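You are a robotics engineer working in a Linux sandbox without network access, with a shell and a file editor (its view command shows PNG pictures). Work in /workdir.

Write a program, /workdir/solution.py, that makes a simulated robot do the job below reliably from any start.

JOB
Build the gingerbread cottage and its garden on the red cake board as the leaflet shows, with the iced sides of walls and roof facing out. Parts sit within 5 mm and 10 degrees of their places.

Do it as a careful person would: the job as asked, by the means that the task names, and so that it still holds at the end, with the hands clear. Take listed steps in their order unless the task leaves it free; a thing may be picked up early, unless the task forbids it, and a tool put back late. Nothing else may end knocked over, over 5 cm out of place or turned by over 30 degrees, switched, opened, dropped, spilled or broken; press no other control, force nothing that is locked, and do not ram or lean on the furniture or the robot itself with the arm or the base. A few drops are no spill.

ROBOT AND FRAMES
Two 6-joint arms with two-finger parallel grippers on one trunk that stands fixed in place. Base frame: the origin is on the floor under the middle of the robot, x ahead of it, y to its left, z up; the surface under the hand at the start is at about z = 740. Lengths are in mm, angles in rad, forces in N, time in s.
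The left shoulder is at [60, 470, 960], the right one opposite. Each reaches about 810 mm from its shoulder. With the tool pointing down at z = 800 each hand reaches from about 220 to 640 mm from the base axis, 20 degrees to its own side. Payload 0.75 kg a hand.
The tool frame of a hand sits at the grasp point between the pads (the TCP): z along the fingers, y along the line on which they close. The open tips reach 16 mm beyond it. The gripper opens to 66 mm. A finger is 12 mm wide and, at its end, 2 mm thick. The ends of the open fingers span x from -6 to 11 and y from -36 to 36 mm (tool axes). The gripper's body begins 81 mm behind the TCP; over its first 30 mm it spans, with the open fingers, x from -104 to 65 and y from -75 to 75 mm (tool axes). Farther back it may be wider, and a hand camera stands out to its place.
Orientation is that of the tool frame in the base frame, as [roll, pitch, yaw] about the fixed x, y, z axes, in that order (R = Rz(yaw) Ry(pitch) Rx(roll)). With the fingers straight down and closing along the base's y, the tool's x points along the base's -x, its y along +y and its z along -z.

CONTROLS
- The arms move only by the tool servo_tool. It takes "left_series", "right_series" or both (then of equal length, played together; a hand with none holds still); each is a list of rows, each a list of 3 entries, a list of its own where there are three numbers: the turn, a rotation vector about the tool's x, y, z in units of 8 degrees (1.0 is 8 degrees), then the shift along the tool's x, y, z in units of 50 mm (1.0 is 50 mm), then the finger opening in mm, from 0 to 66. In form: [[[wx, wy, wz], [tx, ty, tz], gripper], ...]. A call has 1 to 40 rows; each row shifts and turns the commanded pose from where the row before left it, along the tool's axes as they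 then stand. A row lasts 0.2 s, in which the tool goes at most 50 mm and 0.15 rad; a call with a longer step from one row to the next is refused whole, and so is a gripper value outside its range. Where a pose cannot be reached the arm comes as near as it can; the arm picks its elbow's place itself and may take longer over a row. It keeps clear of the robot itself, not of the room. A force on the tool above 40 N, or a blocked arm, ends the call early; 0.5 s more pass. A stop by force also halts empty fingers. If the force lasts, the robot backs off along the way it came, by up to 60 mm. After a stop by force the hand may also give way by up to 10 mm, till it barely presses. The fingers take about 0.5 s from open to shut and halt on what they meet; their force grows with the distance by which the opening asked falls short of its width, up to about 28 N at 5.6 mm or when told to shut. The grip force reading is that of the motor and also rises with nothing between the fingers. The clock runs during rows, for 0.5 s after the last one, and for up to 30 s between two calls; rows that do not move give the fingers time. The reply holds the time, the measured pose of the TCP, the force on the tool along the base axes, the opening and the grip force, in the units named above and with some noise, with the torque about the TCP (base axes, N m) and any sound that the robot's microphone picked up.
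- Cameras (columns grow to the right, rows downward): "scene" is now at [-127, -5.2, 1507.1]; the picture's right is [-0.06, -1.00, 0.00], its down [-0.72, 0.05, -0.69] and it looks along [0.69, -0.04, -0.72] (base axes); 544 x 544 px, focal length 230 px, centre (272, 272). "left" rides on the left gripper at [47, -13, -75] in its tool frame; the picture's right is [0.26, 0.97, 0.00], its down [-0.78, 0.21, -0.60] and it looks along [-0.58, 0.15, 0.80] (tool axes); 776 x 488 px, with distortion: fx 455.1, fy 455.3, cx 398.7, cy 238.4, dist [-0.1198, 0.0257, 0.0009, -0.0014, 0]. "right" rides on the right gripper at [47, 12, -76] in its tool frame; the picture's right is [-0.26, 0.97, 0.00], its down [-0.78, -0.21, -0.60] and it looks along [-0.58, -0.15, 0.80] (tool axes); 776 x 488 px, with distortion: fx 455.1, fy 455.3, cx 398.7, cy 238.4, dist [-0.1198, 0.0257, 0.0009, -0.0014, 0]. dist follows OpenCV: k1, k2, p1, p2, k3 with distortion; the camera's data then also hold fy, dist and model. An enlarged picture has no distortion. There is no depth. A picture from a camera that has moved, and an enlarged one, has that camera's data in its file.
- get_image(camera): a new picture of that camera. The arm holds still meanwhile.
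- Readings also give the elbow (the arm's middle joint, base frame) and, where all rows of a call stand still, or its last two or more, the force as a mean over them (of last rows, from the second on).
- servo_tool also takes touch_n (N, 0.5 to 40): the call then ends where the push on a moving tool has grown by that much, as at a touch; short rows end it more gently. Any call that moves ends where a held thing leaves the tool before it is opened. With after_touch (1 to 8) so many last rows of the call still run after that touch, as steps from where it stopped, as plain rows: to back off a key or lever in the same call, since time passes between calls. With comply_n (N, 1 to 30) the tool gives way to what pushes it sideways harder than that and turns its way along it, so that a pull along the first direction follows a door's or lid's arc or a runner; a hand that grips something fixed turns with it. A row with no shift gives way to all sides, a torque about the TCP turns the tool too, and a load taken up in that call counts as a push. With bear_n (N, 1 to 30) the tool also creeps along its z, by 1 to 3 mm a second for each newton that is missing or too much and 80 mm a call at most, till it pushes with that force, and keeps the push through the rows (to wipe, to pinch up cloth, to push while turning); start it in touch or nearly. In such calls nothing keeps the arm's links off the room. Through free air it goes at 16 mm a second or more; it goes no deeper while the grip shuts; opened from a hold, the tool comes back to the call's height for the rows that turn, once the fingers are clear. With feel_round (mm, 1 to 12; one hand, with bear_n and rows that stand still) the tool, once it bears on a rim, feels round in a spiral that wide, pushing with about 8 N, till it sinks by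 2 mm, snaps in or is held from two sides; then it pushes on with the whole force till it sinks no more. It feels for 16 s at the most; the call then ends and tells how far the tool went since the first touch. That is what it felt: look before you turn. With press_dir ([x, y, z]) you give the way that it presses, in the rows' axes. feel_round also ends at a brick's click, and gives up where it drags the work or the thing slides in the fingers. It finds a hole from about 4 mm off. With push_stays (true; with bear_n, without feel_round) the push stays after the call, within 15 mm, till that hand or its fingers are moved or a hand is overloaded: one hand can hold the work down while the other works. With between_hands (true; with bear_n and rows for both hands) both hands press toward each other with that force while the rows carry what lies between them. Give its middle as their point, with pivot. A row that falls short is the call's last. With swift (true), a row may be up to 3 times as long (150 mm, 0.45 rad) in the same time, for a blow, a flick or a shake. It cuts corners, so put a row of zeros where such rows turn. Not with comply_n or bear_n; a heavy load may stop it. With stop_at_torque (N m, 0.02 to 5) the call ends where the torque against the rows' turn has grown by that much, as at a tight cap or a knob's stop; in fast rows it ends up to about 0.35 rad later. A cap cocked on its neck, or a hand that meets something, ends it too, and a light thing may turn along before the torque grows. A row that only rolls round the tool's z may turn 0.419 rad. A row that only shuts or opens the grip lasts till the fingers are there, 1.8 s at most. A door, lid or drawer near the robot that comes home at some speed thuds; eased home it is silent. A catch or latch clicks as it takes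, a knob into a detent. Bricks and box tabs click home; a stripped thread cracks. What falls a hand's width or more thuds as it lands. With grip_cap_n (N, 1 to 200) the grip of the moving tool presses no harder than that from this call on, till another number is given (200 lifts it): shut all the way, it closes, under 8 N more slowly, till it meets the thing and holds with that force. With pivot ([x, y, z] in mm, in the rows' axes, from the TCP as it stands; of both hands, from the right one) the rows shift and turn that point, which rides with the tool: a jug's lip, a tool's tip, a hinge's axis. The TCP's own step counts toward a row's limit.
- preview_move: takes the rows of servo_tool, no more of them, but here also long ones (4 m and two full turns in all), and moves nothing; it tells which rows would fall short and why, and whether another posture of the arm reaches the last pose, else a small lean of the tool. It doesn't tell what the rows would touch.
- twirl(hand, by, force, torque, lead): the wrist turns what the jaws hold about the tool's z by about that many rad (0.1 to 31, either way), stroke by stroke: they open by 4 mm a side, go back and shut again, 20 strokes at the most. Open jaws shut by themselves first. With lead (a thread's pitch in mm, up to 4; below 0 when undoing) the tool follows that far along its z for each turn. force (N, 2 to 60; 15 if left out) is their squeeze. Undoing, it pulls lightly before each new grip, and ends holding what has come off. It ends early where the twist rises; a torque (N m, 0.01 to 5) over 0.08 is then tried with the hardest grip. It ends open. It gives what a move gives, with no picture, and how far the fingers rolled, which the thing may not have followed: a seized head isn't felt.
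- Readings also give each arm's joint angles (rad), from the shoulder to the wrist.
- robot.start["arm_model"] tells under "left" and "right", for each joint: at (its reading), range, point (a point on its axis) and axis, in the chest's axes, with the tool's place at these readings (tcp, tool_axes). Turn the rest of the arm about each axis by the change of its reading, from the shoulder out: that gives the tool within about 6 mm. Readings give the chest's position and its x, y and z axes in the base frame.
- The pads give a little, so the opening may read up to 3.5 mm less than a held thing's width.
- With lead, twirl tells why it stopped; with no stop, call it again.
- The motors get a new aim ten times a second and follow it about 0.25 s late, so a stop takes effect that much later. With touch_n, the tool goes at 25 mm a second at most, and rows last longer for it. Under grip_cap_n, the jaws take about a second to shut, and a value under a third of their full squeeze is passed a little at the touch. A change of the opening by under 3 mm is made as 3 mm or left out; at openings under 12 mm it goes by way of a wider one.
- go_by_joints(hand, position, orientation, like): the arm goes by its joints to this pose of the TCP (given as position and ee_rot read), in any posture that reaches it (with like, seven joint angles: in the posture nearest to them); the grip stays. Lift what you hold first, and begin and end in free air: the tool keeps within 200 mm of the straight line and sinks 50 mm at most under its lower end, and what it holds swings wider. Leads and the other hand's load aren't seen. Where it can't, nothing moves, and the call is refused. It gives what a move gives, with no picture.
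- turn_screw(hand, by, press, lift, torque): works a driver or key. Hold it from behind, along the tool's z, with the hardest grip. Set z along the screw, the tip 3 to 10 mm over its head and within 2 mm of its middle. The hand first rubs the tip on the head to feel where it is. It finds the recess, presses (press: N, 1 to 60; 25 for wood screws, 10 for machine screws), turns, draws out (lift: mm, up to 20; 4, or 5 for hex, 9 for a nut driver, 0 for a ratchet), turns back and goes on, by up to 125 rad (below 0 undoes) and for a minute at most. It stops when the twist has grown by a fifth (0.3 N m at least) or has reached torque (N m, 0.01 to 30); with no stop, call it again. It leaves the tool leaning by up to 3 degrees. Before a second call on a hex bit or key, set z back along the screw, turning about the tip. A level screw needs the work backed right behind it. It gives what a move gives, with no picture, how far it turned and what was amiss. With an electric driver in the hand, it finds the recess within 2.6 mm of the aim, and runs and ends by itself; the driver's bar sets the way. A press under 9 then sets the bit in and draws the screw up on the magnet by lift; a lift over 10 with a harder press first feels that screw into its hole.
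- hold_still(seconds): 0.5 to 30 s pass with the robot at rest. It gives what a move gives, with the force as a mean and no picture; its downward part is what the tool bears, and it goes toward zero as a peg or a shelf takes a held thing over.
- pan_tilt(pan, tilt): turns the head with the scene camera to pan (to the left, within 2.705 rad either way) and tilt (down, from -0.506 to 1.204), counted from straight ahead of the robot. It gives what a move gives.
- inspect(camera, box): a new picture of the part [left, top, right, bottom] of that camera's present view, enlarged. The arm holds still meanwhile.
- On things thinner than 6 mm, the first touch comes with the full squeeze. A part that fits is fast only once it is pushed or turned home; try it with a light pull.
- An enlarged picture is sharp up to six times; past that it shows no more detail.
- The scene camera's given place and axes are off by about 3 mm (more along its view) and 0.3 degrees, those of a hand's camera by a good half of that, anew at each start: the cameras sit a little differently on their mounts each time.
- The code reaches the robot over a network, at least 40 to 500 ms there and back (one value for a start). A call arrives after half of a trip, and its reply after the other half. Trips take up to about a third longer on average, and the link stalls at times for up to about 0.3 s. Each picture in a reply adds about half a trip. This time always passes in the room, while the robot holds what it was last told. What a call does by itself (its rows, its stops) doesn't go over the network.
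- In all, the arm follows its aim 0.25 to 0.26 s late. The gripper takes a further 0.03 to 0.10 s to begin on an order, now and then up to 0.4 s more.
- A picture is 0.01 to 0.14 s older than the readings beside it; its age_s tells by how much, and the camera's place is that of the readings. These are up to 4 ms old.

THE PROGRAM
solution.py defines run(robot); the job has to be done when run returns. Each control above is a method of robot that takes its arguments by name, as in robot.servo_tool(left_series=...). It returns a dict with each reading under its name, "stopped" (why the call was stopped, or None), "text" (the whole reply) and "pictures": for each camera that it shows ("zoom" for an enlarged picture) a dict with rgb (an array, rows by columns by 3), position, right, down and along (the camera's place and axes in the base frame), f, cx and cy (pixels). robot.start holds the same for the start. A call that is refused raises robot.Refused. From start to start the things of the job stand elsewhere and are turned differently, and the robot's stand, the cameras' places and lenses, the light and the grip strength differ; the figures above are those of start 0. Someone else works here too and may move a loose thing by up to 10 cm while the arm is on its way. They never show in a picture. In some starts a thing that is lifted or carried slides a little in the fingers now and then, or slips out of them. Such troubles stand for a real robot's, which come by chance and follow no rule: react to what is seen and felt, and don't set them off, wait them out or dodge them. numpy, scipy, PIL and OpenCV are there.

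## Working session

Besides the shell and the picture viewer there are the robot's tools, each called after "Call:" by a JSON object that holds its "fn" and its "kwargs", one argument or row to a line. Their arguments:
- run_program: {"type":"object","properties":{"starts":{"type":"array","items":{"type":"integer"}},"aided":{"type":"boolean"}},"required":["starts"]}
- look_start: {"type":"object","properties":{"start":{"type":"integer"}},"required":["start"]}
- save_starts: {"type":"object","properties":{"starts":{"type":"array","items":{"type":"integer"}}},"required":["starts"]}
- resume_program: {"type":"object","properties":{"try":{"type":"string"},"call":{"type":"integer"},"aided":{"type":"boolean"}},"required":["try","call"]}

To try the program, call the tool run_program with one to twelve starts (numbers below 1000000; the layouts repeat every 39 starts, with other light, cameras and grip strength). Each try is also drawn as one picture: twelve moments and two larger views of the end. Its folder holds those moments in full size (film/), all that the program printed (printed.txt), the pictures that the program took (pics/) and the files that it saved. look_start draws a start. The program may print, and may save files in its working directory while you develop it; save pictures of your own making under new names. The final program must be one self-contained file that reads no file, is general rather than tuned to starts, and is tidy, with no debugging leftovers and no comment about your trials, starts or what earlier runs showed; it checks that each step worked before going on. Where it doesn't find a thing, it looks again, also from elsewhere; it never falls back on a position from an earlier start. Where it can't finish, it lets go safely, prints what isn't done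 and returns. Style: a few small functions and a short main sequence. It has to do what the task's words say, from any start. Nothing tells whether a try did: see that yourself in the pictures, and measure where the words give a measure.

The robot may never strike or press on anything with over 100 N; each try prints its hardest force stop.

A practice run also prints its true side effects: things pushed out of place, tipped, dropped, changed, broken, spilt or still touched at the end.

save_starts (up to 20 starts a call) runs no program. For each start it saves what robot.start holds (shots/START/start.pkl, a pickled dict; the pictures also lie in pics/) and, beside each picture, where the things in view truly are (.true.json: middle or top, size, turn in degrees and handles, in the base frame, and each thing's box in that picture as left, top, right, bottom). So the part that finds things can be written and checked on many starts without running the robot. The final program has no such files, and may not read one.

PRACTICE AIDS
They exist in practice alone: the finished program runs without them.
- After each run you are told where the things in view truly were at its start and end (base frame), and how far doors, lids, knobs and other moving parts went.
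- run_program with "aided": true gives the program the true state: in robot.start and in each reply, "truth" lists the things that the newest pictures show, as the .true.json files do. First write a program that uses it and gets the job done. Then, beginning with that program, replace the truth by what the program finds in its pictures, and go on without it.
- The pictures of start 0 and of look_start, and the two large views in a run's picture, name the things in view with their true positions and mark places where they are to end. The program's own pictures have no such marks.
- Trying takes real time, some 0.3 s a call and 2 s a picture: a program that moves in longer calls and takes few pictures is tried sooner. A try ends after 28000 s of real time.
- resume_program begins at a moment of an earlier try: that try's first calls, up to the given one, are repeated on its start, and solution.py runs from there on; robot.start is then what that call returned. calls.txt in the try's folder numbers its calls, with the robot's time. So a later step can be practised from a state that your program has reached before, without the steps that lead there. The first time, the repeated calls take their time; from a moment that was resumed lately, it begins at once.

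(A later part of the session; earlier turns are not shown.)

```bash
cd /workdir; cat src/d_hand.py; cat src/a_geometry.py
```

```text
# ---------------------------------------------------------------- hands

LOWEST = np.array([-2.9, -1.7, 0.52, -2.9, 0.25, -2.9])
HIGHEST = np.array([2.9, 1.18, 2.95, 2.9, 2.08, 2.9])
AT_EASE = np.array([0.3, 0.15, 0.45, 0.3, 0.45, 0.3])
SCATTER = np.array([1.6, 2.5, 3.5, 2, 2.5, 2.3]) / 1000
BIAS_SIGMA = np.array([0.5, 0.6, 0.6, 1.2, 1.2, 1.2])
PAD = np.array([3, 0, 12])
GRIP_FORCE, SHARED_GRIP_FORCE, WIDE_OPEN = 18, 13, 66


def pose_reading(reply, side):
    return pose(Rotation.from_euler('xyz', reply[side + '_ee_rot']).as_matrix(), reply[side + '_position'])


def joint_readings(reply, side):
    """An arm's joint angles, refined by the steadier reading of its tool's position."""
    joints = np.delete(reply[side + '_joint angles'], 2)
    here, *beside = tool_pose(side, joints + np.eye(7, 6, -1) / 1000)[:, :3, 3]
    return joints + np.linalg.pinv((beside - here).T) @ (reply[side + '_position'] - here) / 1000


class Hand(Body):
    """An arm's tool. Its true joint angles are the readings plus a bias that is found by sight."""

    def __init__(self, robot, side):
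        super().__init__(side, palm_shape(side), sharp=False)
        self.robot, self.side, self.other = robot, side, None
        self.load, self.hold = None, None
        self.bias, self.doubt = np.zeros(6), 3.0
        self.fingers = [Body('finger', shape, self, sharp=not root)
                        for sign in (1, -1) for root, shape in enumerate(finger_shapes(sign))]
        self.limbs = [Body('limb', Shape(box(-25, x, -25, 25, -20, 320, DARK), 12), sharp=False) for x in (80, 25)]
        self.pinch = Body('pinch', None, self, shift(*PAD))
        mount = inv(pose_reading(robot.start, side)) @ camera_pose(robot.start['pictures'][side])
        self.camera = Camera(robot, side, self, mount)
        self.read(robot.start)
        self.aim, self.lead, self.jaws = self.joints, np.zeros(6), WIDE_OPEN

    def read(self, reply):
        self.joints, self.opening = joint_readings(reply, self.side), reply[self.side + '_opening']
        self.show(self.angles, self.opening)

    @property
    def angles(self):
        return self.joints + self.bias

    def show(self, angles, opening):
        """Sets the model of the arm to these true angles and this opening."""
        self.limbs[0].local, self.limbs[1].local, self.local = links(self.side, angles)
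        for finger, sign in zip(self.fingers, (1, 1, -1, -1)):
            finger.local = shift(y=sign * opening / 2)

    def looseness(self):
        """The sigmas by which the load may move between the pads. A flat one is first laid flush with them."""
        if self.load.is_round:
            return np.array([2, 0.3, 2] + [3 * self.doubt] * 3)
        x, _, z, at = self.pinch.local[:3].T * (1, 0, 1)
        self.pinch.local = frame(z, x, at)
        return np.array([2, 0.3, 2, 0.5, 3, 0.5])

    def pieces(self):
        return [self] + self.fingers + self.limbs

    def twists(self):
        steps = inv(self.local) @ tool_pose(self.side, self.angles + np.eye(6) * np.radians(0.01))
        return 100 * np.hstack([steps[:, :3, 3], rotation_vector(steps)])

    def nudge(self, step):
        self.bias = self.bias + np.radians(step)
        self.show(self.angles, self.opening)

    @cached_property
    def feelers(self):
        """Points on the shut gripper, densest at its tips, and the side to which each opens."""
        finger = np.vstack([body.shape.cloud for body in self.fingers[:2]])
        finger = np.vstack([thinned(finger[finger[:, 2] > -12], 4), thinned(finger[finger[:, 2] <= -12], 10)])
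        groups = [finger, finger * (1, -1, 1), thinned(self.shape.cloud, 18), thinned(self.shape.edges[:, 0], 8)]
        points, sides = np.vstack(groups), np.repeat([Y, -Y, 0 * Y, 0 * Y], [len(group) for group in groups], 0)
        order = np.argsort(-points[:, 2])
        return points[order], sides[order]

    def hull(self, tools, openings, share=slice(None)):
        """The gripper's points at these tool poses, from the tips back, and the margin that each has to keep."""
        points, sides = self.feelers[0][share], self.feelers[1][share]
        return apply(tools, points + np.multiply.outer(openings, sides) / 2), 0.08 * norm(points - PAD, axis=1)

    def angles_for(self, tools):
        angles = joints_for(self.side, tools)
        if np.isnan(angles).any():
            raise Setback(f'too far for the {self.side} arm')
        return angles

    def strain(self, tools):
        """How hard each tool pose is on the joints; infinite where the arm can't take it."""
        joints = joints_for(self.side, tools) - self.bias
        slack = np.minimum(joints - LOWEST, HIGHEST - joints) / AT_EASE
        return np.where((slack > 0).all(-1), ((1 - slack).clip(0) ** 2).sum(-1), np.inf)

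    def play(self, aims):
        """Commands these joint angles, one a row."""
        poses = tool_pose(self.side, np.array([self.aim, *aims]))
        steps = inv(poses[:-1]) @ poses[1:]
        rows = [[rotation.tolist(), move.tolist(), float(self.jaws)]
                for rotation, move in zip(rotation_vector(steps) / np.radians(8), steps[:, :3, 3] / 50)]
        self.aim, force = aims[-1], GRIP_FORCE if self.jaws or self.other.jaws else SHARED_GRIP_FORCE
        for first in range(0, len(rows), 40):
            reply = self.robot.servo_tool(**{self.side + '_series': rows[first:first + 40]}, grip_cap_n=force)
            self.read(reply)
            self.other.read(reply)
            if reply['stopped'] or 'out of reach' in reply['text']:
                self.aim, self.lead = self.joints, np.zeros(6)
                raise Setback(reply['stopped']) if reply['stopped'] else Shortfall(f'the {self.side} arm fell short')

    @property
    def sag(self):
        """How far the aim is ahead of the joints, beyond their friction."""
        return self.aim - self.joints - self.lead

    def pressing(self, sag):
        """How far the aim lies beyond what the tool touches, given the sag that the arm had in free air."""
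        return gap(tool_pose(self.side, self.joints + self.sag - sag), tool_pose(self.side, self.joints))[0]

    def unwind(self, sag, rows=3):
        """Stops pressing: takes the aim back to the sag that the arm had in free air."""
        self.play(np.linspace(self.aim, self.joints + self.lead + sag, rows + 1)[1:])

    def follow(self, path, pace):
        """Goes along true joint angles at pace mm a row. Each joint's aim leads it by the play of its friction."""
        aims = [self.aim]
        for step in np.diff([self.angles, *path], axis=0):
            reach = norm((apply(tool_pose(self.side, aims[-1]), -HAND * Z) - SHOULDER[self.side])[:2])
            lead = np.array([4.2, max(0.026 * reach, 8), 5.8, 2, 1, 5]) / 1000
            lead = (self.lead * (step != 0) + 10 * step).clip(-lead, lead)
            aims.append(aims[-1] + step + lead - self.lead)
            self.lead = lead
        poses = tool_pose(self.side, np.array(aims))
        distances, degrees = gap(poses[:-1], poses[1:])
        progress = np.cumsum([0, *np.maximum(distances, 6 * degrees) / pace])
        self.doubt = max(self.doubt, min(self.doubt + progress[-1] * pace / 250, 1))
        count = int(progress[-1] + min(progress[-1], 3)) + 1
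        speeds = np.minimum(np.minimum(np.arange(count) + 1, count - np.arange(count)), 3)
        rows = np.cumsum([*speeds, 0]) / speeds.sum() * progress[-1]
        self.play(np.column_stack([np.interp(rows, progress, joint) for joint in np.transpose(aims)]))

    def steer(self, target, pace=10):
        """Goes straight to a true tool pose."""
        distance, degrees = gap(self.pose, target)
        path = self.angles_for(straight(self.pose, target, int(distance / 8 + degrees / 2) + 2))
        if abs(np.diff(path, axis=0)).max() > 0.5:
            raise Setback(f'the {self.side} arm has no straight way')
        self.follow(path[1:], pace)

    def home_in(self, target, points=PAD[None], lax=0 * Z):
        """Brings these points of the tool exactly to a pose, less so along the lax direction.

        The last millimetres are made with as few joints as will do, since each adds its scatter.
        """
        if gap(self.pose, target)[0] > 6:
            self.steer(target)
        choices, before = np.array(list(itertools.product((0, 1), repeat=6))), 120
        for _ in range(4):
            tools = tool_pose(self.side, self.angles + np.eye(7, 6, -1) * SCATTER)
            offsets = (apply(tools, points) - apply(target, points)) @ (np.eye(3) - 0.7 * np.outer(lax, lax))
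            turns = 30 * rotation_vector(inv(target) @ tools)
            error, *beside = np.hstack([offsets.reshape(7, -1) / len(points) ** 0.5, turns])
            rates = (beside - error) * choices[..., None]
            steps = -np.linalg.solve(rates @ rates.swapaxes(1, 2) + 0.003 * np.eye(6), (rates @ error)[..., None])
            left = ((error + (steps * rates).sum(1)) ** 2).sum(1) + (rates ** 2).sum((1, 2))
            if left.min() > left[0] - 0.25 or left[0] > max(0.6 * before, 5):
                break
            before = left[0]
            self.follow([self.angles + steps[left.argmin(), :, 0] * SCATTER], 12)

    def grip(self, opening):
        """Opens or shuts the fingers. A hand that already holds the part eases its grip first."""
        if opening != self.jaws:
            self.jaws = opening
            if not opening and self.other.load:
                self.other.play([self.other.aim] * 2)
            self.play([self.aim] * (2 if opening else 6))
"""Builds the gingerbread cottage and its garden on the cake board.

The program keeps a model of every thing on the table and fits it to the camera pictures.
Each part is picked, passed between the hands where needed, steered over its place by sight,
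eased in and checked. Lengths are in mm, poses are 4 x 4 matrices.
"""
import itertools
from collections import namedtuple
from contextlib import contextmanager, suppress
from functools import cache, cached_property, partial

import cv2
import numpy as np
from numpy.linalg import inv, norm
from scipy.spatial import cKDTree
from scipy.spatial.transform import Rotation

TABLE = 740.0
PLATE = 12.0
SLOPE = 40.0
X, Y, Z = np.eye(3)
RANDOM = np.random.default_rng(1)


class Setback(Exception):
    """A step didn't work, so it has to be looked at and tried again."""


class Shortfall(Setback):
    """An arm didn't get all the way."""


# ---------------------------------------------------------------- poses

def pose(rotation=np.eye(3), position=(0, 0, 0)):
    matrix = np.zeros((np.shape(rotation)[:-2] or np.shape(position)[:-1]) + (4, 4))
    matrix[..., :3, :3], matrix[..., :3, 3], matrix[..., 3, 3] = rotation, position, 1
    return matrix


def shift(x=0.0, y=0.0, z=0.0):
    return pose(position=(x, y, z))


def motion(rotation, move=(0, 0, 0)):
    """The pose with this rotation vector and position."""
    return pose(Rotation.from_rotvec(rotation).as_matrix(), move)


def turn(axis, degrees):
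    return motion(np.multiply.outer(np.radians(degrees), axis))


def random_poses(positions):
    return pose(Rotation.random(len(positions), RANDOM).as_matrix(), positions)


def apply(matrix, points):
    offset = matrix[:3, 3] if matrix.ndim == 2 else matrix[:, None, :3, 3]
    return np.asarray(points, float) @ matrix[..., :3, :3].swapaxes(-1, -2) + offset


def unit(vectors):
    return vectors / (norm(vectors, axis=-1, keepdims=True) + 1e-12)


def rotation_vector(matrix):
    return Rotation.from_matrix(matrix[..., :3, :3]).as_rotvec()


def gap(a, b):
    """Distance in mm and angle in degrees between two poses."""
    cosine = ((a * b)[..., :3, :3].sum((-1, -2)) - 1) / 2
    return norm((a - b)[..., :3, 3], axis=-1), np.degrees(np.arccos(cosine.clip(-1, 1)))


def frame(z, x, position=(0, 0, 0)):
    """The pose with this z axis whose x axis is nearest to x."""
    z = unit(np.asarray(z, float))
    x = unit(x - z * (z * x).sum(-1, keepdims=True))
    return pose(np.stack([x, np.cross(z, x), z], -1), position)


def straight(a, b, count):
    """Poses along the straight way from a to b."""
    step, shares = inv(a) @ b, np.linspace(0, 1, count)[:, None]
    return a @ motion(shares * rotation_vector(step), shares * step[:3, 3])


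def thinned(points, spacing):
    """One of the points from each cell of a grid."""
    return points[np.unique(np.round(points / spacing), axis=0, return_index=True)[1]]


# ---------------------------------------------------------------- arm kinematics

SHOULDER = {'left': np.array([60, 470, 960.0]), 'right': np.array([60, -470, 960.0])}
MIRROR = {'left': np.array([-1, 1, 1, -1, 1, -1]), 'right': np.ones(6)}
UPPER_ARM, FOREARM, HAND = np.array([59.55, 0, 300]), 300.0, 199.8


def spin(axis, angle):
    """Rotation matrices about axis number 0, 1 or 2."""
    i, j = (axis + 1) % 3, (axis + 2) % 3
    matrix = np.zeros(np.shape(angle) + (3, 3))
    matrix[..., axis, axis] = 1
    matrix[..., i, i] = matrix[..., j, j] = np.cos(angle)
    matrix[..., j, i], matrix[..., i, j] = np.sin(angle), -np.sin(angle)
    return matrix


def links(side, joints):
    """Poses of the upper arm, the forearm and the tool."""
    q = (joints * MIRROR[side]).T
    upper = pose(spin(2, q[0]) @ spin(1, q[1]), SHOULDER[side])
    fore = upper @ pose(spin(1, q[2]) @ spin(2, q[3]), UPPER_ARM)
    return upper, fore, fore @ pose(spin(1, q[4]) @ spin(2, q[5]), FOREARM * Z) @ shift(z=HAND)


def tool_pose(side, joints):
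    return links(side, joints)[2]


def joints_for(side, tool):
    """Joint angles for a tool pose or an array of them; NaN where the arm is too short."""
    wrist = tool[..., :3, 3] - HAND * tool[..., :3, 2] - SHOULDER[side]
    upper, crook = norm(UPPER_ARM), np.arctan2(UPPER_ARM[0], UPPER_ARM[2])
    cosine = ((wrist ** 2).sum(-1) - upper ** 2 - FOREARM ** 2) / (2 * upper * FOREARM)
    bend = np.arccos(np.where(abs(cosine) <= 1, cosine, np.nan))
    waist = np.arctan2(wrist[..., 1], wrist[..., 0])
    lean = (np.arctan2(norm(wrist[..., :2], axis=-1), wrist[..., 2]) - crook
            - np.arctan2(FOREARM * np.sin(bend), upper + FOREARM * np.cos(bend)))
    rest = (spin(2, waist) @ spin(1, lean + bend + crook)).swapaxes(-1, -2) @ tool[..., :3, :3]
    hand = [np.arctan2(rest[..., 1, 2], rest[..., 0, 2]), np.arccos(rest[..., 2, 2].clip(-1, 1)),
            np.arctan2(rest[..., 2, 1], -rest[..., 2, 0])]
    return np.stack([waist, lean, bend + crook] + hand, -1) * MIRROR[side]
```

```bash
cd /workdir; cat dev/pt.py; echo ------; cat dev/pt3.py; echo -----; cat dev/state.py; echo ----; cat dev/hooks.py; echo; cat dev/lg.sh; cat dev/sub.py
```

```text
import sys;sys.path.insert(0,'/workdir/dev')
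from lib import *
np.set_printoptions(precision=2,suppress=True,linewidth=200)
use(globals(),'abcdefg')
class R:
    Refused=KeyError
    def __init__(s,n): s.start=pickle.load(open(f'/workdir/shots/{n}/start.pkl','rb'))
LAY=pickle.load(open('/workdir/dev/layouts.pkl','rb'))
def setup(n,bx=None,rx=None,tx=None,B=None):
    B=B or Bench(R(n));L=LAY[n];b=L['board'].copy();b[:2,3]=np.round((b[:2,3]-[35,15])/50)*50+[35,15]
    B.fixtures[1].local=b.copy();r=L['rack'].copy();t=L['tray'].copy()
    if bx: b[0,3]=min(b[0,3],bx)
    if rx: r[0,3]=min(r[0,3],rx)
    if tx: t[0,3]=min(t[0,3],tx)
    for p_,m in zip(B.plates,(b,r,t)): p_.put(m,B.table);p_.site.local=m
    def place(part,t):
        part.put(shift(*t['centre'])@turn(Z,t['yaw'])@turn(Y,t['tilt'])@shift(*-part.shape.middle),B.table)
    lol=[t for t in L['truth'] if 'lolli' in t['name']];gum=[t for t in L['truth'] if 'gum' in t['name']]
    for part,t in zip([p_ for p_ in B.parts if 'lolli' in p_.name],lol): place(part,t)
    for part,t in zip([p_ for p_ in B.parts if 'gum' in p_.name],gum): place(part,t)
    return B
def report(B,part):
    try: plan,site=B.plan(part,part.site)
    except Setback:
        return 'XX'
        pk=min(access(h,part.pose@part.turns,part.grasps,LIFT*Z,P.obstacles).min() for h in B.hands);e=min(v.min() for v in P.endings.values())
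        return 'XX('+'p'*bool(pk==np.inf)+'e'*bool(e==np.inf)+')'
    return plan.hold.hand.side[0]+('>' if plan.taker else '')+(f'S{np.degrees(np.arccos(site.pose[2,2].clip(-1,1))):.0f}:' if site is not part.site else '')+f'{plan.cost:.1f}'
if __name__=='__main__':
    lim=eval(sys.argv[2])
    for n in eval(sys.argv[1]):
        t0=time.time();B=setup(n,*lim);o=[]
        for part in B.parts:
            if part.parent: o.append(part.name.split()[0][:4]+':'+report(B,part))
            part.put(part.site.pose,B.board)
        print(n,B.board.pose[:2,3],' '.join(o),f'{time.time()-t0:.0f}s',flush=True)
------
import sys;sys.path.insert(0,'/workdir/dev')
argv=sys.argv;sys.argv=argv[:1]
from rec import *
import re,time
def rep(B,part,site):
    orig=B.plan;lv=[]
    def pl(p_,s,least=2.5): lv.append(least);return orig(p_,s,least)
    B.plan=pl
    try: plan,to=B.plan(part,site)
    except Setback: return 'XX'
    finally: del B.plan
    t=plan.hold.tool
    return plan.hold.hand.side[0]+(f'S:' if to is not site else '')+f'{plan.cost:.1f} open {plan.hold.opening:.0f} slant {np.degrees(np.arcsin(t[2,1])):.0f} toolz {(part.pose@t)[:3,2]} @{lv[-1]}'
for a in argv[1:]:
    run,n=a.split(':');R=Run(run);r=[x for x in R.fits if x['n']<=int(n)][-1];set_state(R.B,r['post']);B=R.B;part=R.N[r['subject']]
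    for h in B.hands: h.load=None
    t=time.time();print(a,part.name,part.centre,rep(B,part,part.site if B.board.pose[0,3]<465 else B.stopovers(part)[0]),'%.0fs'%(time.time()-t),flush=True)
-----
# shared by the run hooks and the offline tools
def nodes_of(B):
    N={'eye':B.eye,'table':B.table,'trunk':B.fixtures[0],'leaflet':B.fixtures[1]}
    N.update({p.name:p for p in B.plates});N.update({f'p{i}':p for i,p in enumerate(B.parts)})
    for h in B.hands: N.update({h.side:h,h.side+'.pinch':h.pinch,h.side+'.cam':h.camera})
    return N
def get_state(B):
    N=nodes_of(B);K={id(v):k for k,v in N.items()}
    S={k:(K.get(id(v.parent)),v.local.copy()) for k,v in N.items()}
    S['homes']=[p.site.local for p in B.plates]
    S['hands']=[dict(joints=h.joints,bias=h.bias,opening=h.opening,doubt=h.doubt,aim=h.aim,lead=h.lead,jaws=h.jaws,hold=h.hold and tuple(h.hold[1:]),load=K.get(id(h.load))) for h in B.hands]
    return S
def set_state(B,S):
    N=nodes_of(B)
    for k,v in N.items(): v.parent,v.local=N.get(S[k][0]),S[k][1].copy()
    for p_,m in zip(B.plates,S.get('homes',[])): p_.site.local=m
    for h,d in zip(B.hands,S['hands']): vars(h).update(d);h.load=N.get(d['load']);h.hold=d.get('hold') and Hold(h,*d['hold']);h.show(h.angles,h.opening)
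----


# ================================================================ DEV HOOKS
import pickle as _pk, time as _tm, traceback as _tb, os as _os, functools as _ft
cv2.setNumThreads(1)
np.set_printoptions(precision=1,suppress=True,linewidth=250)
_D=dict(n=0,t=0,B=None,truth=None,log=None,pk=None)
def _say(*a):
    print(f"[{_D['n']} {_D['t']:.0f}s]",*a,file=_D['log'],flush=True)
def _rec(**k): _pk.dump(dict(k,n=_D['n'],t=_D['t']),_D['pk']);_D['pk'].flush()
class _Robot:
    def __init__(s,r): s.r=r;s.start=r.start;s.Refused=r.Refused
    def __getattr__(s,name):
        def call(**k):
            r=getattr(s.r,name)(**k);_D['n']+=1;_D['t']=r.get('t',_D['t'])
            if r.get('truth'): _D['truth']=r['truth']
            for p_ in r['pictures'].values(): p_['n']=_D['n']
            odd=[l for l in r['text'].split('\n') if any(w in l for w in('heard','stopped','reach','body'))]
            if odd: _say('!!',odd)
            if name!='inspect': _rec(kind='call',name=name,r={a:b for a,b in r.items() if a not in('pictures','text','truth')},aims=[h.aim for h in _D['B'].hands] if _D['B'] else None,ways=[h.lead for h in _D['B'].hands] if _D['B'] else None,side=[a[0] for a in k if 'series' in a])
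            return r
        return call
def _wrap(owner,name,around):
    f=owner[name] if isinstance(owner,dict) else getattr(owner,name)
    g=_ft.wraps(f)(lambda *a,**k: around(f,*a,**k))
    owner.__setitem__(name,g) if isinstance(owner,dict) else setattr(owner,name,g)
def _init(f,s,*a): f(s,*a);_D['B']=s
_wrap(Bench,'__init__',_init)
def _view(f,s,camera,picture): f(s,camera,picture);s.n=picture.get('n')
_wrap(View,'__init__',_view)
def _dev(a,b):
    d=inv(a)@b;return np.r_[b[:3,3]-a[:3,3],np.degrees(a[:3,:3]@rotation_vector(d))]
def _fit(f,views,bodies,sought,subject,steady={}):
    B=_D['B'];pre=get_state(B);K={id(v):k for k,v in nodes_of(B).items()};p0={n:n.pose for n in sought};t=_tm.process_time();s0=subject.pose@shift(*subject.shape.middle)
    fit=f(views,bodies,sought,subject,steady)
    tr=''
    if _D['truth'] and subject in B.parts and subject.parent:
        c=min(_D['truth'],key=lambda t:norm(np.array(t['centre'])-subject.centre));tr=f"est-true {subject.centre-c['centre']} tilt {c['tilt']}"
    _rec(kind='fit',pre=pre,post=get_state(B),views=[(K[id(v.camera)],v.n) for v in views],sought={K[id(n)]:s for n,s in sought.items()},steady={K[id(n)]:s for n,s in steady.items()},subject=K.get(id(subject)),truth=_D['truth'],support=fit.support(subject))
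    _say(f"   fit {subject.name} sup {fit.support(subject):.2f} agr",' '.join(f'{fit.agreement(v):.2f}' for v in views),f"w{fit.sigmas[0]/list(sought.values())[0][0] if sought else 0:.0f} cpu {_tm.process_time()-t:.1f}",'moved',_dev(s0,subject.pose@shift(*subject.shape.middle)),
         ' '.join(f'{K[id(n)]} {_dev(p0[n],n.pose) if n in B.hands else _dev(pre[K[id(n)]][1],n.local)}' for n in sought if n is not subject),tr)
    return fit
_wrap(globals(),'careful_fit',_fit)
def _fp(f,s,plate):
    r=f(s,plate);_say(f'plate {plate.name} at {plate.pose[:2,3]} off home {_dev(plate.site.pose,plate.pose)}');return r
_wrap(Bench,'find_plate',_fp)
def _steer(f,s,target,*a,**k):
    d=_dev(s.pose,target);n=_D['n'];f(s,target,*a,**k);_say(f'   steer {s.side} {d} left {_dev(target,s.pose)} calls {_D["n"]-n}')
_wrap(Hand,'steer',_steer)
def _home(f,s,target,points=PAD[None],*a):
    n=_D['n'];f(s,target,points,*a);m=shift(*points.mean(0));_say(f'   home {s.side} left {_dev(target@m,s.pose@m)} calls {_D["n"]-n}')
_wrap(Hand,'home_in',_home)
def _travel(f,s,hand,tool,*a):
    n=_D['n'];t=_tm.process_time();f(s,hand,tool,*a)
    if n!=_D['n']: _say(f'   travel {hand.side} to {tool[:3,3]} z {np.round(tool[:3,2]*10)} left {_dev(tool,hand.pose)} q {np.round(hand.joints*10)} bias {np.degrees(hand.bias)} cpu {_tm.process_time()-t:.1f}')
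_wrap(Bench,'travel',_travel)
def _plan(f,s,part,site,*a):
    t=_tm.process_time();plan,to=f(s,part,site,*a)
    if a: _say('relaxed',a);return plan,to
    _say(f"plan {part.name} {plan.hold.hand.side} cost {plan.cost:.1f} pad {apply(plan.hold.tool,PAD)} w {plan.hold.width}",f'-> pad {apply(plan.taker.tool,PAD)}' if plan.taker else '',f'STOPOVER {to.pose[:3,3]} {to.pose[:3,2]}'*(to is not site),f'cpu {_tm.process_time()-t:.1f}');return plan,to
_wrap(Bench,'plan',_plan)
def _grip(f,s,o):
    n=_D['n'];f(s,o)
    if n!=_D['n'] and o<3: _say(f'   shut {s.side} {s.opening}')
_wrap(Hand,'grip',_grip)
def _misfit(f,*a): r=f(*a);_say(f'      misfit h {r[0].mean():.1f} max {r[0].max():.1f} aside {r[1]:.1f}');return r
_wrap(globals(),'misfit',_misfit)
def _named(f,*a,**k):
    _say(f.__name__,*[x.name for x in a if isinstance(x,Body)])
    try: return f(*a,**k)
    except Setback as e: _say('SETBACK',f.__name__,e);raise
for _n in('pick_up','hand_over','ease_in','let_go','drag','set_down','stir'):
    if _n in globals(): _wrap(globals(),_n,_named)
def _advance(f,*a,**k):
    try: return f(*a,**k)
    except Setback as e: _say('SETBACK',e);raise
_wrap(globals(),'advance',_advance)
def _install(f,B,part,*a):
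    i=B.parts.index(part)
    if ONLY is not None and i not in ONLY: return True
    t=_D['t'];r=f(B,part,*a);m=shift(*part.shape.middle);_say('=====' if _D['t']>t else '-----',i,part.name,f"{_D['t']-t:.0f}s",_dev(min(part.site.pose@part.turns,key=lambda a:gap(a,part.pose)[1])@m,part.pose@m));return r
_wrap(globals(),'install',_install)
_wrap(Bench,'find',_advance)
def _snaps(f,s,body,hands):
    _D['views']=f(s,body,hands);_D['pre']=get_state(s);return _D['views']
_wrap(Bench,'snaps',_snaps)
def _identify(f,s,part,spot):
    t=_tm.process_time();former=(part.parent is not None,part.pose);r=f(s,part,spot);K={id(v):k for k,v in nodes_of(s).items()};tr=''
    if _D['truth']:
        c=min(_D['truth'],key=lambda t:norm(np.array(t['centre'])-part.centre));tr=f"est-true {part.centre-c['centre']} tilt {c['tilt']} {c['name']}"
    _rec(kind='fit',what='identify',spot=spot,former=former,pre=_D['pre'],post=get_state(s),views=[(K[id(v.camera)],v.n) for v in _D['views']],subject=K[id(part)],truth=_D['truth'],support=0,ok=r)
    _say(f'identify {part.name} {r} at {part.centre} tilt {np.degrees(np.arccos(part.pose[2,2])):.0f} on',part.parent and part.parent.name,f'cpu {_tm.process_time()-t:.1f}',tr);return r
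_wrap(Bench,'identify',_identify)
def _fih(f,s,part):
    t=_tm.process_time();p0=part.parent.local;r=f(s,part);K={id(v):k for k,v in nodes_of(s).items()};tr=''
    if _D['truth']:
        c=min(_D['truth'],key=lambda t:norm(np.array(t['centre'])-part.centre));tr=f"est-true {part.centre-c['centre']} tilt {c['tilt']} {c['name']}"
    _rec(kind='fit',what='identify',spot=part.centre,former=None,pre=_D['pre'],post=get_state(s),views=[(K[id(v.camera)],v.n) for v in _D['views']],subject=K[id(part)],truth=_D['truth'],support=0,ok=r)
    _say(f'in hand {part.name} {r} pinch {_dev(p0,part.parent.local)} cpu {_tm.process_time()-t:.1f}',tr);return r
_wrap(Bench,'find_in_hand',_fih)
_run=run
def run(robot):
    _D['log']=open('dev.log','w');_D['pk']=open('dev.pkl','wb');_pk.dump(robot.start,open('start.pkl','wb'))
    try: (globals().get('experiment') or _run)(_Robot(robot))
    except Exception: _say(_tb.format_exc());print(_tb.format_exc()[-700:])
    _say('END cpu',_tm.process_time());_rec(kind='end',post=get_state(_D['B']))

#!/bin/bash
# lg.sh RUN n0 n1 [width] [all]: the log between two calls
awk -v a=$2 -v b=$3 '{n=substr($1,2)+0} n>=a && n<=b' /workdir/runs/$1/dev.log | if [ -z "$5" ]; then grep -v "   steer\|   home"; else cat; fi | sed -E 's/ agr ([0-9. ]+) w([0-9]) cpu [0-9.]+/ \1 w\2/; s/ q \[.*//; s/ +/ /g; s/\[ /[/g; s/^\[([0-9]+) [0-9]+s\]/\1/' | cut -c1-${4:-150}
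def sub(f,a,b):
    import glob
    f=glob.glob('/workdir/src/'+f+'*.py')[0];s=open(f).read();assert s.count(a)==1,(f,s.count(a),a);open(f,'w').write(s.replace(a,b))
def between(f,a,b,new):
    import glob
    f=glob.glob('/workdir/src/'+f+'*.py')[0];s=open(f).read();assert s.count(a)==1,(f,a);i=s.index(a);j=s.index(b,i) if b else len(s);open(f,'w').write(s[:i]+new+s[j:])
```

```bash
cd /workdir; dev/lg.sh 024_start41 0 400 | grep -v "fit\|misfit\|travel" | head -70; echo; dev/lg.sh 024_start54 0 420 | grep -v "fit\|misfit\|travel" | tail -32; cat dev/rec.py | head -40
```

```text
4 plate board at [482.4 -84.6] off home [482.4 -84.6 752. -0. 0.2 -0.1]
5 plate rack at [475.4 202.2] off home [475.4 202.2 752. -0. 0.2 3.3]
6 plate tray at [467. -376.1] off home [467. -376.1 752. -0. 0.1 1.2]
29 identify lollipop False at [0. 0. 31.5] tilt 0 on None cpu 7.3 est-true [-344. -174. -753.5] tilt 0 gingerbread side wall
32 identify lollipop True at [500.5 -301. 758. ] tilt 75 on tray cpu 4.9 est-true [-2.5 1. -1. ] tilt 81 lollipop
37 identify lollipop True at [720.9 -301.6 755.3] tilt 80 on table cpu 9.7 est-true [147.9 96.4 -6.7] tilt 0 gumdrop
44 identify purple gumdrop True at [350.3 -382. 762.9] tilt 7 on tray cpu 6.8 est-true [-14.7 -59. 0.9] tilt 0 gumdrop
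49 identify purple gumdrop True at [362.8 -322.2 762.5] tilt 3 on tray cpu 8.8 est-true [-2.2 0.8 0.5] tilt 0 gumdrop
54 identify yellow gumdrop True at [343.4 -453.2 762.2] tilt 1 on tray cpu 9.2 est-true [-67.6 -25.2 -7.8] tilt 0 gingerbread fence
70 SETBACK the yellow gumdrop is not to be found
72 plate board at [482.6 -84.6] off home [0. -0. -0. -0. 0. -0.]
72 drag board
90 shut right 43.7
98 let_go right
102 plate board at [449.8 -90.3] off home [-32.8 -5.8 -0. -0. 0.1 -1.2]
103 plan side wall right cost 1.7 pad [9.4 0. 57.1] w 6.0 cpu 1.9
103 pick_up side wall
122 shut right 4.5
125 plan side wall right cost 0.0 pad [11. -0.3 54.4] w 6.0 cpu 0.0
125 ease_in side wall right site
150 let_go right
156 ===== 0 side wall 80s [0.7 0.7 -0.4 -2.6 0.7 -1.7]
157 plan side wall left cost 5.0 pad [9.4 0. 52.2] w 6.0 -> pad [-8.4 0. 57.1] cpu 2.9
158 pick_up side wall
173 shut left 4.2
176 plan side wall left cost 4.6 pad [8.4 -0.5 52.3] w 6.0 -> pad [-8.4 0. 57.1] cpu 2.1
176 hand_over side wall
195 shut right 3.8
195 let_go left
199 plan side wall right cost 0.0 pad [-8.6 -0.4 57.2] w 6.0 cpu 0.0
200 ease_in side wall right site
232 let_go right
238 ===== 1 side wall 132s [0.7 0.1 -0.6 -0.6 0.9 0.2]
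241 plate rack at [475.7 202.5] off home [-0.2 0. -0. 0. 0.1 0. ]
241 drag rack
253 shut left 18.9
260 let_go left
264 plate rack at [448.2 204.6] off home [-27.7 2.1 -0. -0. 0.1 -0.1]
265 plan door gable left cost 1.2 pad [-27.3 0. 70.4] w 6.0 cpu 2.3
265 pick_up door gable
282 shut left 4.3
285 plan door gable left cost 0.0 pad [-27.6 0.4 70.8] w 6.0 cpu 0.0
285 ease_in door gable left site
331 let_go left
337 ===== 2 door gable 85s [0.8 -0.7 0. -0.1 -0.4 -0.4]
338 SETBACK no way to bring the window gable to its place
341 plate board at [449.8 -90.2] off home [-32.8 -5.7 -0. -0. 0. -1.1]
342 plate rack at [448.2 204.5] off home [-27.7 2. 0. -0.1 0.1 -0.1]
343 plate tray at [466.8 -376.1] off home [-0.2 -0. 0. 0. -0. 0.1]
347 identify window gable True at [584.7 192. 807.7] tilt 1 on rack cpu 11.4 est-true [-0.3 0. 0.7] tilt 0 gingerbread window gable
347 SETBACK no way to bring the window gable to its place
349 plate board at [449.8 -90.2] off home [-32.8 -5.7 -0. -0. 0. -1.1]
350 plate rack at [447.9 204.4] off home [-28. 1.9 0. -0.2 0.3 -0.2]
351 plate tray at [466.8 -376.1] off home [-0.2 -0. 0.1 0. -0.1 0.1]
354 identify window gable True at [584.5 192. 807.7] tilt 0 on rack cpu 10.1 est-true [-0.5 -0. 0.7] tilt 0 gingerbread window gable
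354 SETBACK no way to bring the window gable to its place
356 plate board at [449.8 -90.2] off home [-32.8 -5.7 -0. -0.1 0. -1.1]
357 plate rack at [447.7 204.4] off home [-28.2 1.9 0.1 -0.2 0.4 -0.2]
358 plate tray at [466.8 -376.1] off home [-0.2 -0. 0.1 0. -0.1 0.1]
361 identify window gable True at [584.9 192.1 807.8] tilt 1 on rack cpu 12.2 est-true [-0.1 0.1 0.8] tilt 0 gingerbread window gable
361 SETBACK no way to bring the window gable to its place
363 plate board at [449.8 -90.2] off home [-32.8 -5.7 -0.1 -0.1 0. -1.1]
364 plate rack at [447.6 204.2] off home [-28.3 1.7 0.1 -0.3 0.5 -0.3]
365 plate tray at [466.7 -376.1] off home [-0.3 0. 0.2 0. -0.1 0.1]
368 identify window gable True at [584.4 192. 807.7] tilt 0 on rack cpu 11.6 est-true [-0.6 -0. 0.7] tilt 0 gingerbread window gable
368 SETBACK no way to bring the window gable to its place
370 plate board at [449.8 -90.2] off home [-32.8 -5.7 -0.1 -0.1 0. -1.1]
371 plate rack at [447.6 204.1] off home [-28.3 1.6 0.1 -0.4 0.5 -0.2]
372 plate tray at [466.7 -376.1] off home [-0.3 0. 0.2 0. -0.1 0.1]
375 identify window gable True at [584.1 191.9 807.7] tilt 0 on rack cpu 11.4 est-true [-0.9 -0.1 0.7] tilt 0 gingerbread window gable

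172 hand_over side wall
193 shut right 3.4
193 let_go left
197 plan side wall right cost 0.1 pad [-7.9 -0.5 56.4] w 6.0 cpu 0.0
198 ease_in side wall right site
224 let_go right
230 ===== 1 side wall 102s [-0.8 0.5 -0.2 -0.4 2. -0.2]
233 plate rack at [476.1 197.5] off home [-0.3 0. 0. -0. 0.1 -0.1]
233 drag rack
247 shut left 18.7
254 let_go left
258 plate rack at [450.9 200.7] off home [-25.5 3.2 0. -0. 0.1 -0.3]
259 plan door gable left cost 1.1 pad [-9.4 0. 83.3] w 6.0 cpu 2.3
259 pick_up door gable
274 shut left 5.0
277 plan door gable left cost 0.0 pad [-9.9 0.2 82.9] w 6.0 cpu 0.0
277 ease_in door gable left site
316 let_go left
322 ===== 2 door gable 70s [0. 1.4 0.1 -0. -0.1 0. ]
323 plan window gable left cost 10.7 pad [-51.1 0. 47.6] w 6.0 -> pad [-21.3 0. 19.8] cpu 4.4
324 pick_up window gable
338 shut left 5.0
341 plan window gable left cost 9.8 pad [-51.4 0.4 47.1] w 6.0 -> pad [-9.4 0. 19.8] cpu 7.3
341 hand_over window gable
368 shut right 3.6
368 let_go left
372 plan window gable right cost 7.4 pad [-11.3 0.4 20.1] w 6.0 -> pad [27.3 0. 69.4] cpu 4.6
373 hand_over window gable
402 shut left 3.6
402 let_go right
406 plan window gable left cost 3.6 pad [26. 0.9 69.3] w 6.0 -> pad [-9.4 0. 83.3] cpu 0.7
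407 hand_over window gable
# offline access to a run's records
import sys;sys.path.insert(0,'/workdir/dev')
from lib import *
use(globals(),'abcdefgh');exec(open('/workdir/dev/state.py').read())
np.set_printoptions(precision=1,suppress=True,linewidth=220)
def folder(run): return sorted(glob.glob(f"/workdir/runs/{run}*"))[0]
def records(run):
    out=[];f=open(folder(run)+'/dev.pkl','rb')
    while True:
        try: out.append(pickle.load(f))
        except Exception: return out
class Run:
    Refused=KeyError
    def __init__(s,run):
        s.dir=folder(run);s.start=pickle.load(open(s.dir+'/start.pkl','rb'));s.B=Bench(s);s.N=nodes_of(s.B);s.recs=records(run);s.fits=[r for r in s.recs if r['kind']=='fit']
        s.pic=dict(zip([int(l.split()[0]) for l in open(s.dir+'/calls.txt') if 'inspect' in l],sorted((f[:-4] for f in glob.glob(s.dir+'/pics/*_zoom.png')),key=lambda f:int(f.split('/')[-1].split('_')[0]))))
    def fit(s,n): return [r for r in s.fits if r['n']>=n][0]
    def views(s,r): return [View(s.N[c],load(s.pic[n])) for c,n in r['views']]
    def refit(s,r):
        set_state(s.B,r['pre']);V=s.views(r);return V,careful_fit(V,s.B.bodies(),{s.N[k]:v for k,v in r['sought'].items()},s.N[r['subject']],{s.N[k]:v for k,v in r['steady'].items()})
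def dev(a,b):
    d=inv(a)@b;return np.r_[b[:3,3]-a[:3,3],np.degrees(a[:3,:3]@rotation_vector(d))]
if __name__=='__main__':
    # rec.py RUN pre|post|raw|refit cols scale n...
    R=Run(sys.argv[1]);ims=[];labs=[];sc=float(sys.argv[4])
    for a in sys.argv[5:]:
        n,_,sel=a.partition(':');r=R.fit(int(n))
        if sys.argv[2]=='refit': V,f=R.refit(r);print(n,f.support(R.N[r['subject']]),[round(f.agreement(v),2) for v in V])
        else: set_state(R.B,r['pre' if sys.argv[2]=='pre' else 'post']);V=R.views(r)
        for i,(v,(c,k)) in enumerate(zip(V,r['views'])):
            if sel and str(i) not in sel: continue
            im=v.rgb[...,::-1].copy() if sys.argv[2]=='raw' else overlay(v,R.B.bodies())
            ims.append(cv2.resize(im,None,fx=sc,fy=sc,interpolation=cv2.INTER_AREA));labs.append(f'{k} {c}')
    montage(ims,int(sys.argv[3]),'/workdir/tmp/a.png',labs)
```

```bash
cd /workdir; grep -n "plan tree\|===== 7\|plate board" runs/024_start70/dev.log | cut -c1-200 | head -50; sed -n 1,80p src/b_shapes.py
```

```text
4:[4 8s] plate board at [ 485.3 -134.9] off home [ 485.3 -134.9  752.    -0.    -0.     0. ]
95:[113 270s] plate board at [ 486.  -132.1] off home [ 0.1  0.  -0.   0.   0.  -0. ]
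117:[142 323s] plate board at [ 449.  -137.7] off home [-36.9  -5.6  -0.    0.    0.   -1.1]
156:[190 408s] plate board at [ 449.  -137.6] off home [-36.9  -5.5  -0.    0.    0.   -1. ]
637:[852 1328s] ===== 7 chimney 129s [ 1.   0.2 -1.6 -0.   2.5 -0.8]
664:[880 1387s] plate board at [ 449.1 -137.6] off home [-36.7  -5.4  -0.    0.   -0.   -1.1]
666:[881 1387s] plan tree right cost 6.7 pad [ 4.4 -0.  29.6] w 6 -> pad [-2.4  0.  58.2]  cpu 2.2
679:[901 1415s] plan tree right cost 6.1 pad [ 5.   0.2 29.1] w 6 -> pad [-2.4  0.  58.2]  cpu 8.0
695:[926 1457s] plan tree left cost 0.0 pad [-2.2  0.3 60.2] w 6  STOPOVER [348.2 -38.6 751.9] [-0.  0.  1.] cpu 3.6
717:[952 1493s] plan tree left cost 3.6 pad [-8.3  0.  41.4] w 6   cpu 1.4
731:[968 1518s] plan tree left cost 0.0 pad [-8.   0.4 42.5] w 6  STOPOVER [348.1 -39.  751.9] [-0. -0.  1.] cpu 3.5
751:[997 1552s] plan tree left cost 3.6 pad [-8.3  0.  41.4] w 6   cpu 1.4
764:[1015 1580s] plan tree left cost 0.0 pad [-7.7  0.3 40.4] w 6  STOPOVER [348.1 -38.9 751.9] [-0. -0.  1.] cpu 6.4
786:[1045 1614s] plan tree left cost 3.6 pad [-8.3  0.  41.4] w 6   cpu 1.4
801:[1068 1644s] plan tree left cost 0.0 pad [-8.6  0.4 39.3] w 6  STOPOVER [348.3 -38.7 751.9] [-0. -0.  1.] cpu 1.9
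821:[1095 1673s] plan tree left cost 3.6 pad [-8.3  0.  41.4] w 6   cpu 1.5
834:[1113 1698s] plan tree left cost 0.0 pad [-7.9  0.4 41.6] w 6  STOPOVER [348.1 -39.  751.9] [-0. -0.  1.] cpu 4.9
854:[1141 1732s] plan tree left cost 3.6 pad [-8.3  0.  41.4] w 6   cpu 1.3
867:[1157 1756s] plan tree left cost 0.0 pad [-8.4  0.4 41.1] w 6  STOPOVER [348.  -39.  751.9] [-0. -0.  1.] cpu 5.0
886:[1183 1789s] plan tree left cost 3.6 pad [-8.3  0.  41.4] w 6   cpu 1.3
899:[1204 1819s] plan tree left cost 0.0 pad [-8.3  0.4 41.7] w 6  STOPOVER [348.2 -38.8 751.9] [-0. -0.  1.] cpu 7.6
918:[1231 1854s] plan tree left cost 2.3 pad [-3.4  0.  41.4] w 6   cpu 1.4
931:[1245 1877s] plan tree left cost 0.0 pad [-1.8  0.2 41.3] w 6  STOPOVER [348.  -39.1 752. ] [-0. -0.  1.] cpu 3.3
950:[1270 1906s] plan tree left cost 3.6 pad [-8.3  0.  41.4] w 6   cpu 1.4
963:[1285 1928s] plan tree left cost 0.0 pad [-8.   0.4 41.1] w 6  STOPOVER [348. -39. 752.] [-0. -0.  1.] cpu 10.8
982:[1312 1965s] plan tree left cost 2.3 pad [-3.4  0.  41.4] w 6   cpu 1.4
995:[1326 1985s] plan tree left cost 0.0 pad [-3.5  0.3 40.4] w 6  STOPOVER [348.3 -38.8 751.9] [-0. -0.  1.] cpu 5.2
1018:[1362 2026s] plan tree left cost 3.6 pad [-8.3  0.  41.4] w 6   cpu 1.4
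1031:[1383 2056s] plan tree left cost 0.0 pad [-8.5  0.4 40.9] w 6  STOPOVER [348.  -39.  751.9] [-0. -0.  1.] cpu 2.5
1051:[1413 2089s] plan tree left cost 3.6 pad [-8.3  0.  41.4] w 6   cpu 1.3
1064:[1429 2111s] plan tree left cost 0.0 pad [-7.8  0.4 41.7] w 6  STOPOVER [348.3 -38.7 751.9] [-0. -0.  1.] cpu 10.3


# ---------------------------------------------------------------- shapes

WHITE, SHADED, RED, CHERRY = (230, 222, 208), (150, 135, 120), (165, 58, 51), (170, 50, 42)
GINGER, GREEN, WOOD, DARK = (178, 104, 56), (72, 138, 66), (188, 142, 90), (48, 45, 45)
PINK, PURPLE, YELLOW, HOLLOW = (230, 102, 133), (117, 68, 141), (216, 170, 42), (110, 65, 56)
UPRIGHT = turn(X, 90)


class Shape:
    """A solid given as faces: (loops of corners, colour), the outer loop counter-clockwise.

    The grain is the spacing of its cloud. The cues weigh the three tones by which its edges are found.
    """

    def __init__(self, faces, grain=3, cues=(1, 1, 1)):
        self.faces, self.grain, self.cues = faces, grain, cues
        loops = [(k, loop) for k, (face, _) in enumerate(faces) for loop in face]
        self.face = np.concatenate([[k] * len(loop) for k, loop in loops])
        self.edges = np.concatenate([np.stack([loop, np.roll(loop, -1, 0)], 1) for _, loop in loops])
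        spans = np.array([np.cross(face[0], np.roll(face[0], -1, 0)).sum(0) for face, _ in faces])
        self.normals, self.areas = unit(spans), norm(spans, axis=1) / 2
        self.anchors = np.array([face[0].mean(0) for face, _ in faces])
        self.colours = np.array([colour for _, colour in faces], np.float32)
        low, high = self.edges.min((0, 1)), self.edges.max((0, 1))
        self.middle, self.radius, self.colour = (low + high) / 2, norm(high - low) / 2, faces[0][1]

    def grid(self, face, spacing, inset):
        """Points on a face that lie this far within its edges."""
        loops = self.faces[face][0]
        plane = frame(self.normals[face], loops[0][1] - loops[0][0], loops[0][0])
        spots, within = insets([apply(inv(plane), loop)[:, :2] for loop in loops], spacing)
        return apply(plane, level(spots[within > inset], 0))

    @cached_property
    def cloud(self):
        """Points all over the surface, its edges included."""
        return thinned(np.vstack([self.grid(k, self.grain, -0.7) for k in range(len(self.faces))]), 0.7 * self.grain)

    @cached_property
    def skin(self):
        """Points spread evenly over the surface, and the face that each lies on."""
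        grids = [self.grid(k, (self.areas.sum() / 8000) ** 0.5, 0.1) for k in range(len(self.faces))]
        face = np.repeat(range(len(grids)), [len(grid) for grid in grids])
        areas = np.cumsum(self.areas[face] / np.bincount(face)[face])
        picks = np.searchsorted(areas, np.linspace(0.001, 0.999, 600) * areas[-1])
        return np.vstack(grids)[picks], face[picks]

    @cached_property
    def heart(self):
        """The middle of what has the main colour."""
        points, face = self.skin
        return points[(self.colours[face] == self.colour).all(1)].mean(0)


def insets(loops, spacing):
    """A grid over a flat face with holes, and how far within its edges each spot lies."""
    ranges = [np.linspace(a, b, int((b - a) / spacing) + 2) for a, b in zip(loops[0].min(0), loops[0].max(0))]
    spots = list(itertools.product(*ranges))
    outer, *holes = [[cv2.pointPolygonTest(loop, spot, True) for spot in spots] for loop in map(np.float32, loops)]
    return np.array(spots), np.min([outer, *-np.array(holes)], 0)


def moved(matrix, faces):
    return [([apply(matrix, loop) for loop in loops], colour) for loops, colour in faces]


def level(outline, z):
    return np.column_stack([outline, np.full(len(outline), z)]).astype(float)


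def rectangle(x0, x1, y0, y1):
    return np.array([(x0, y0), (x1, y0), (x1, y1), (x0, y1)], float)


def arc(x, y, radius, start=0, end=360, steps=16):
    angles = np.radians(np.linspace(start, end, steps + 1))
    return np.column_stack([x + radius * np.cos(angles), y + radius * np.sin(angles)])
```

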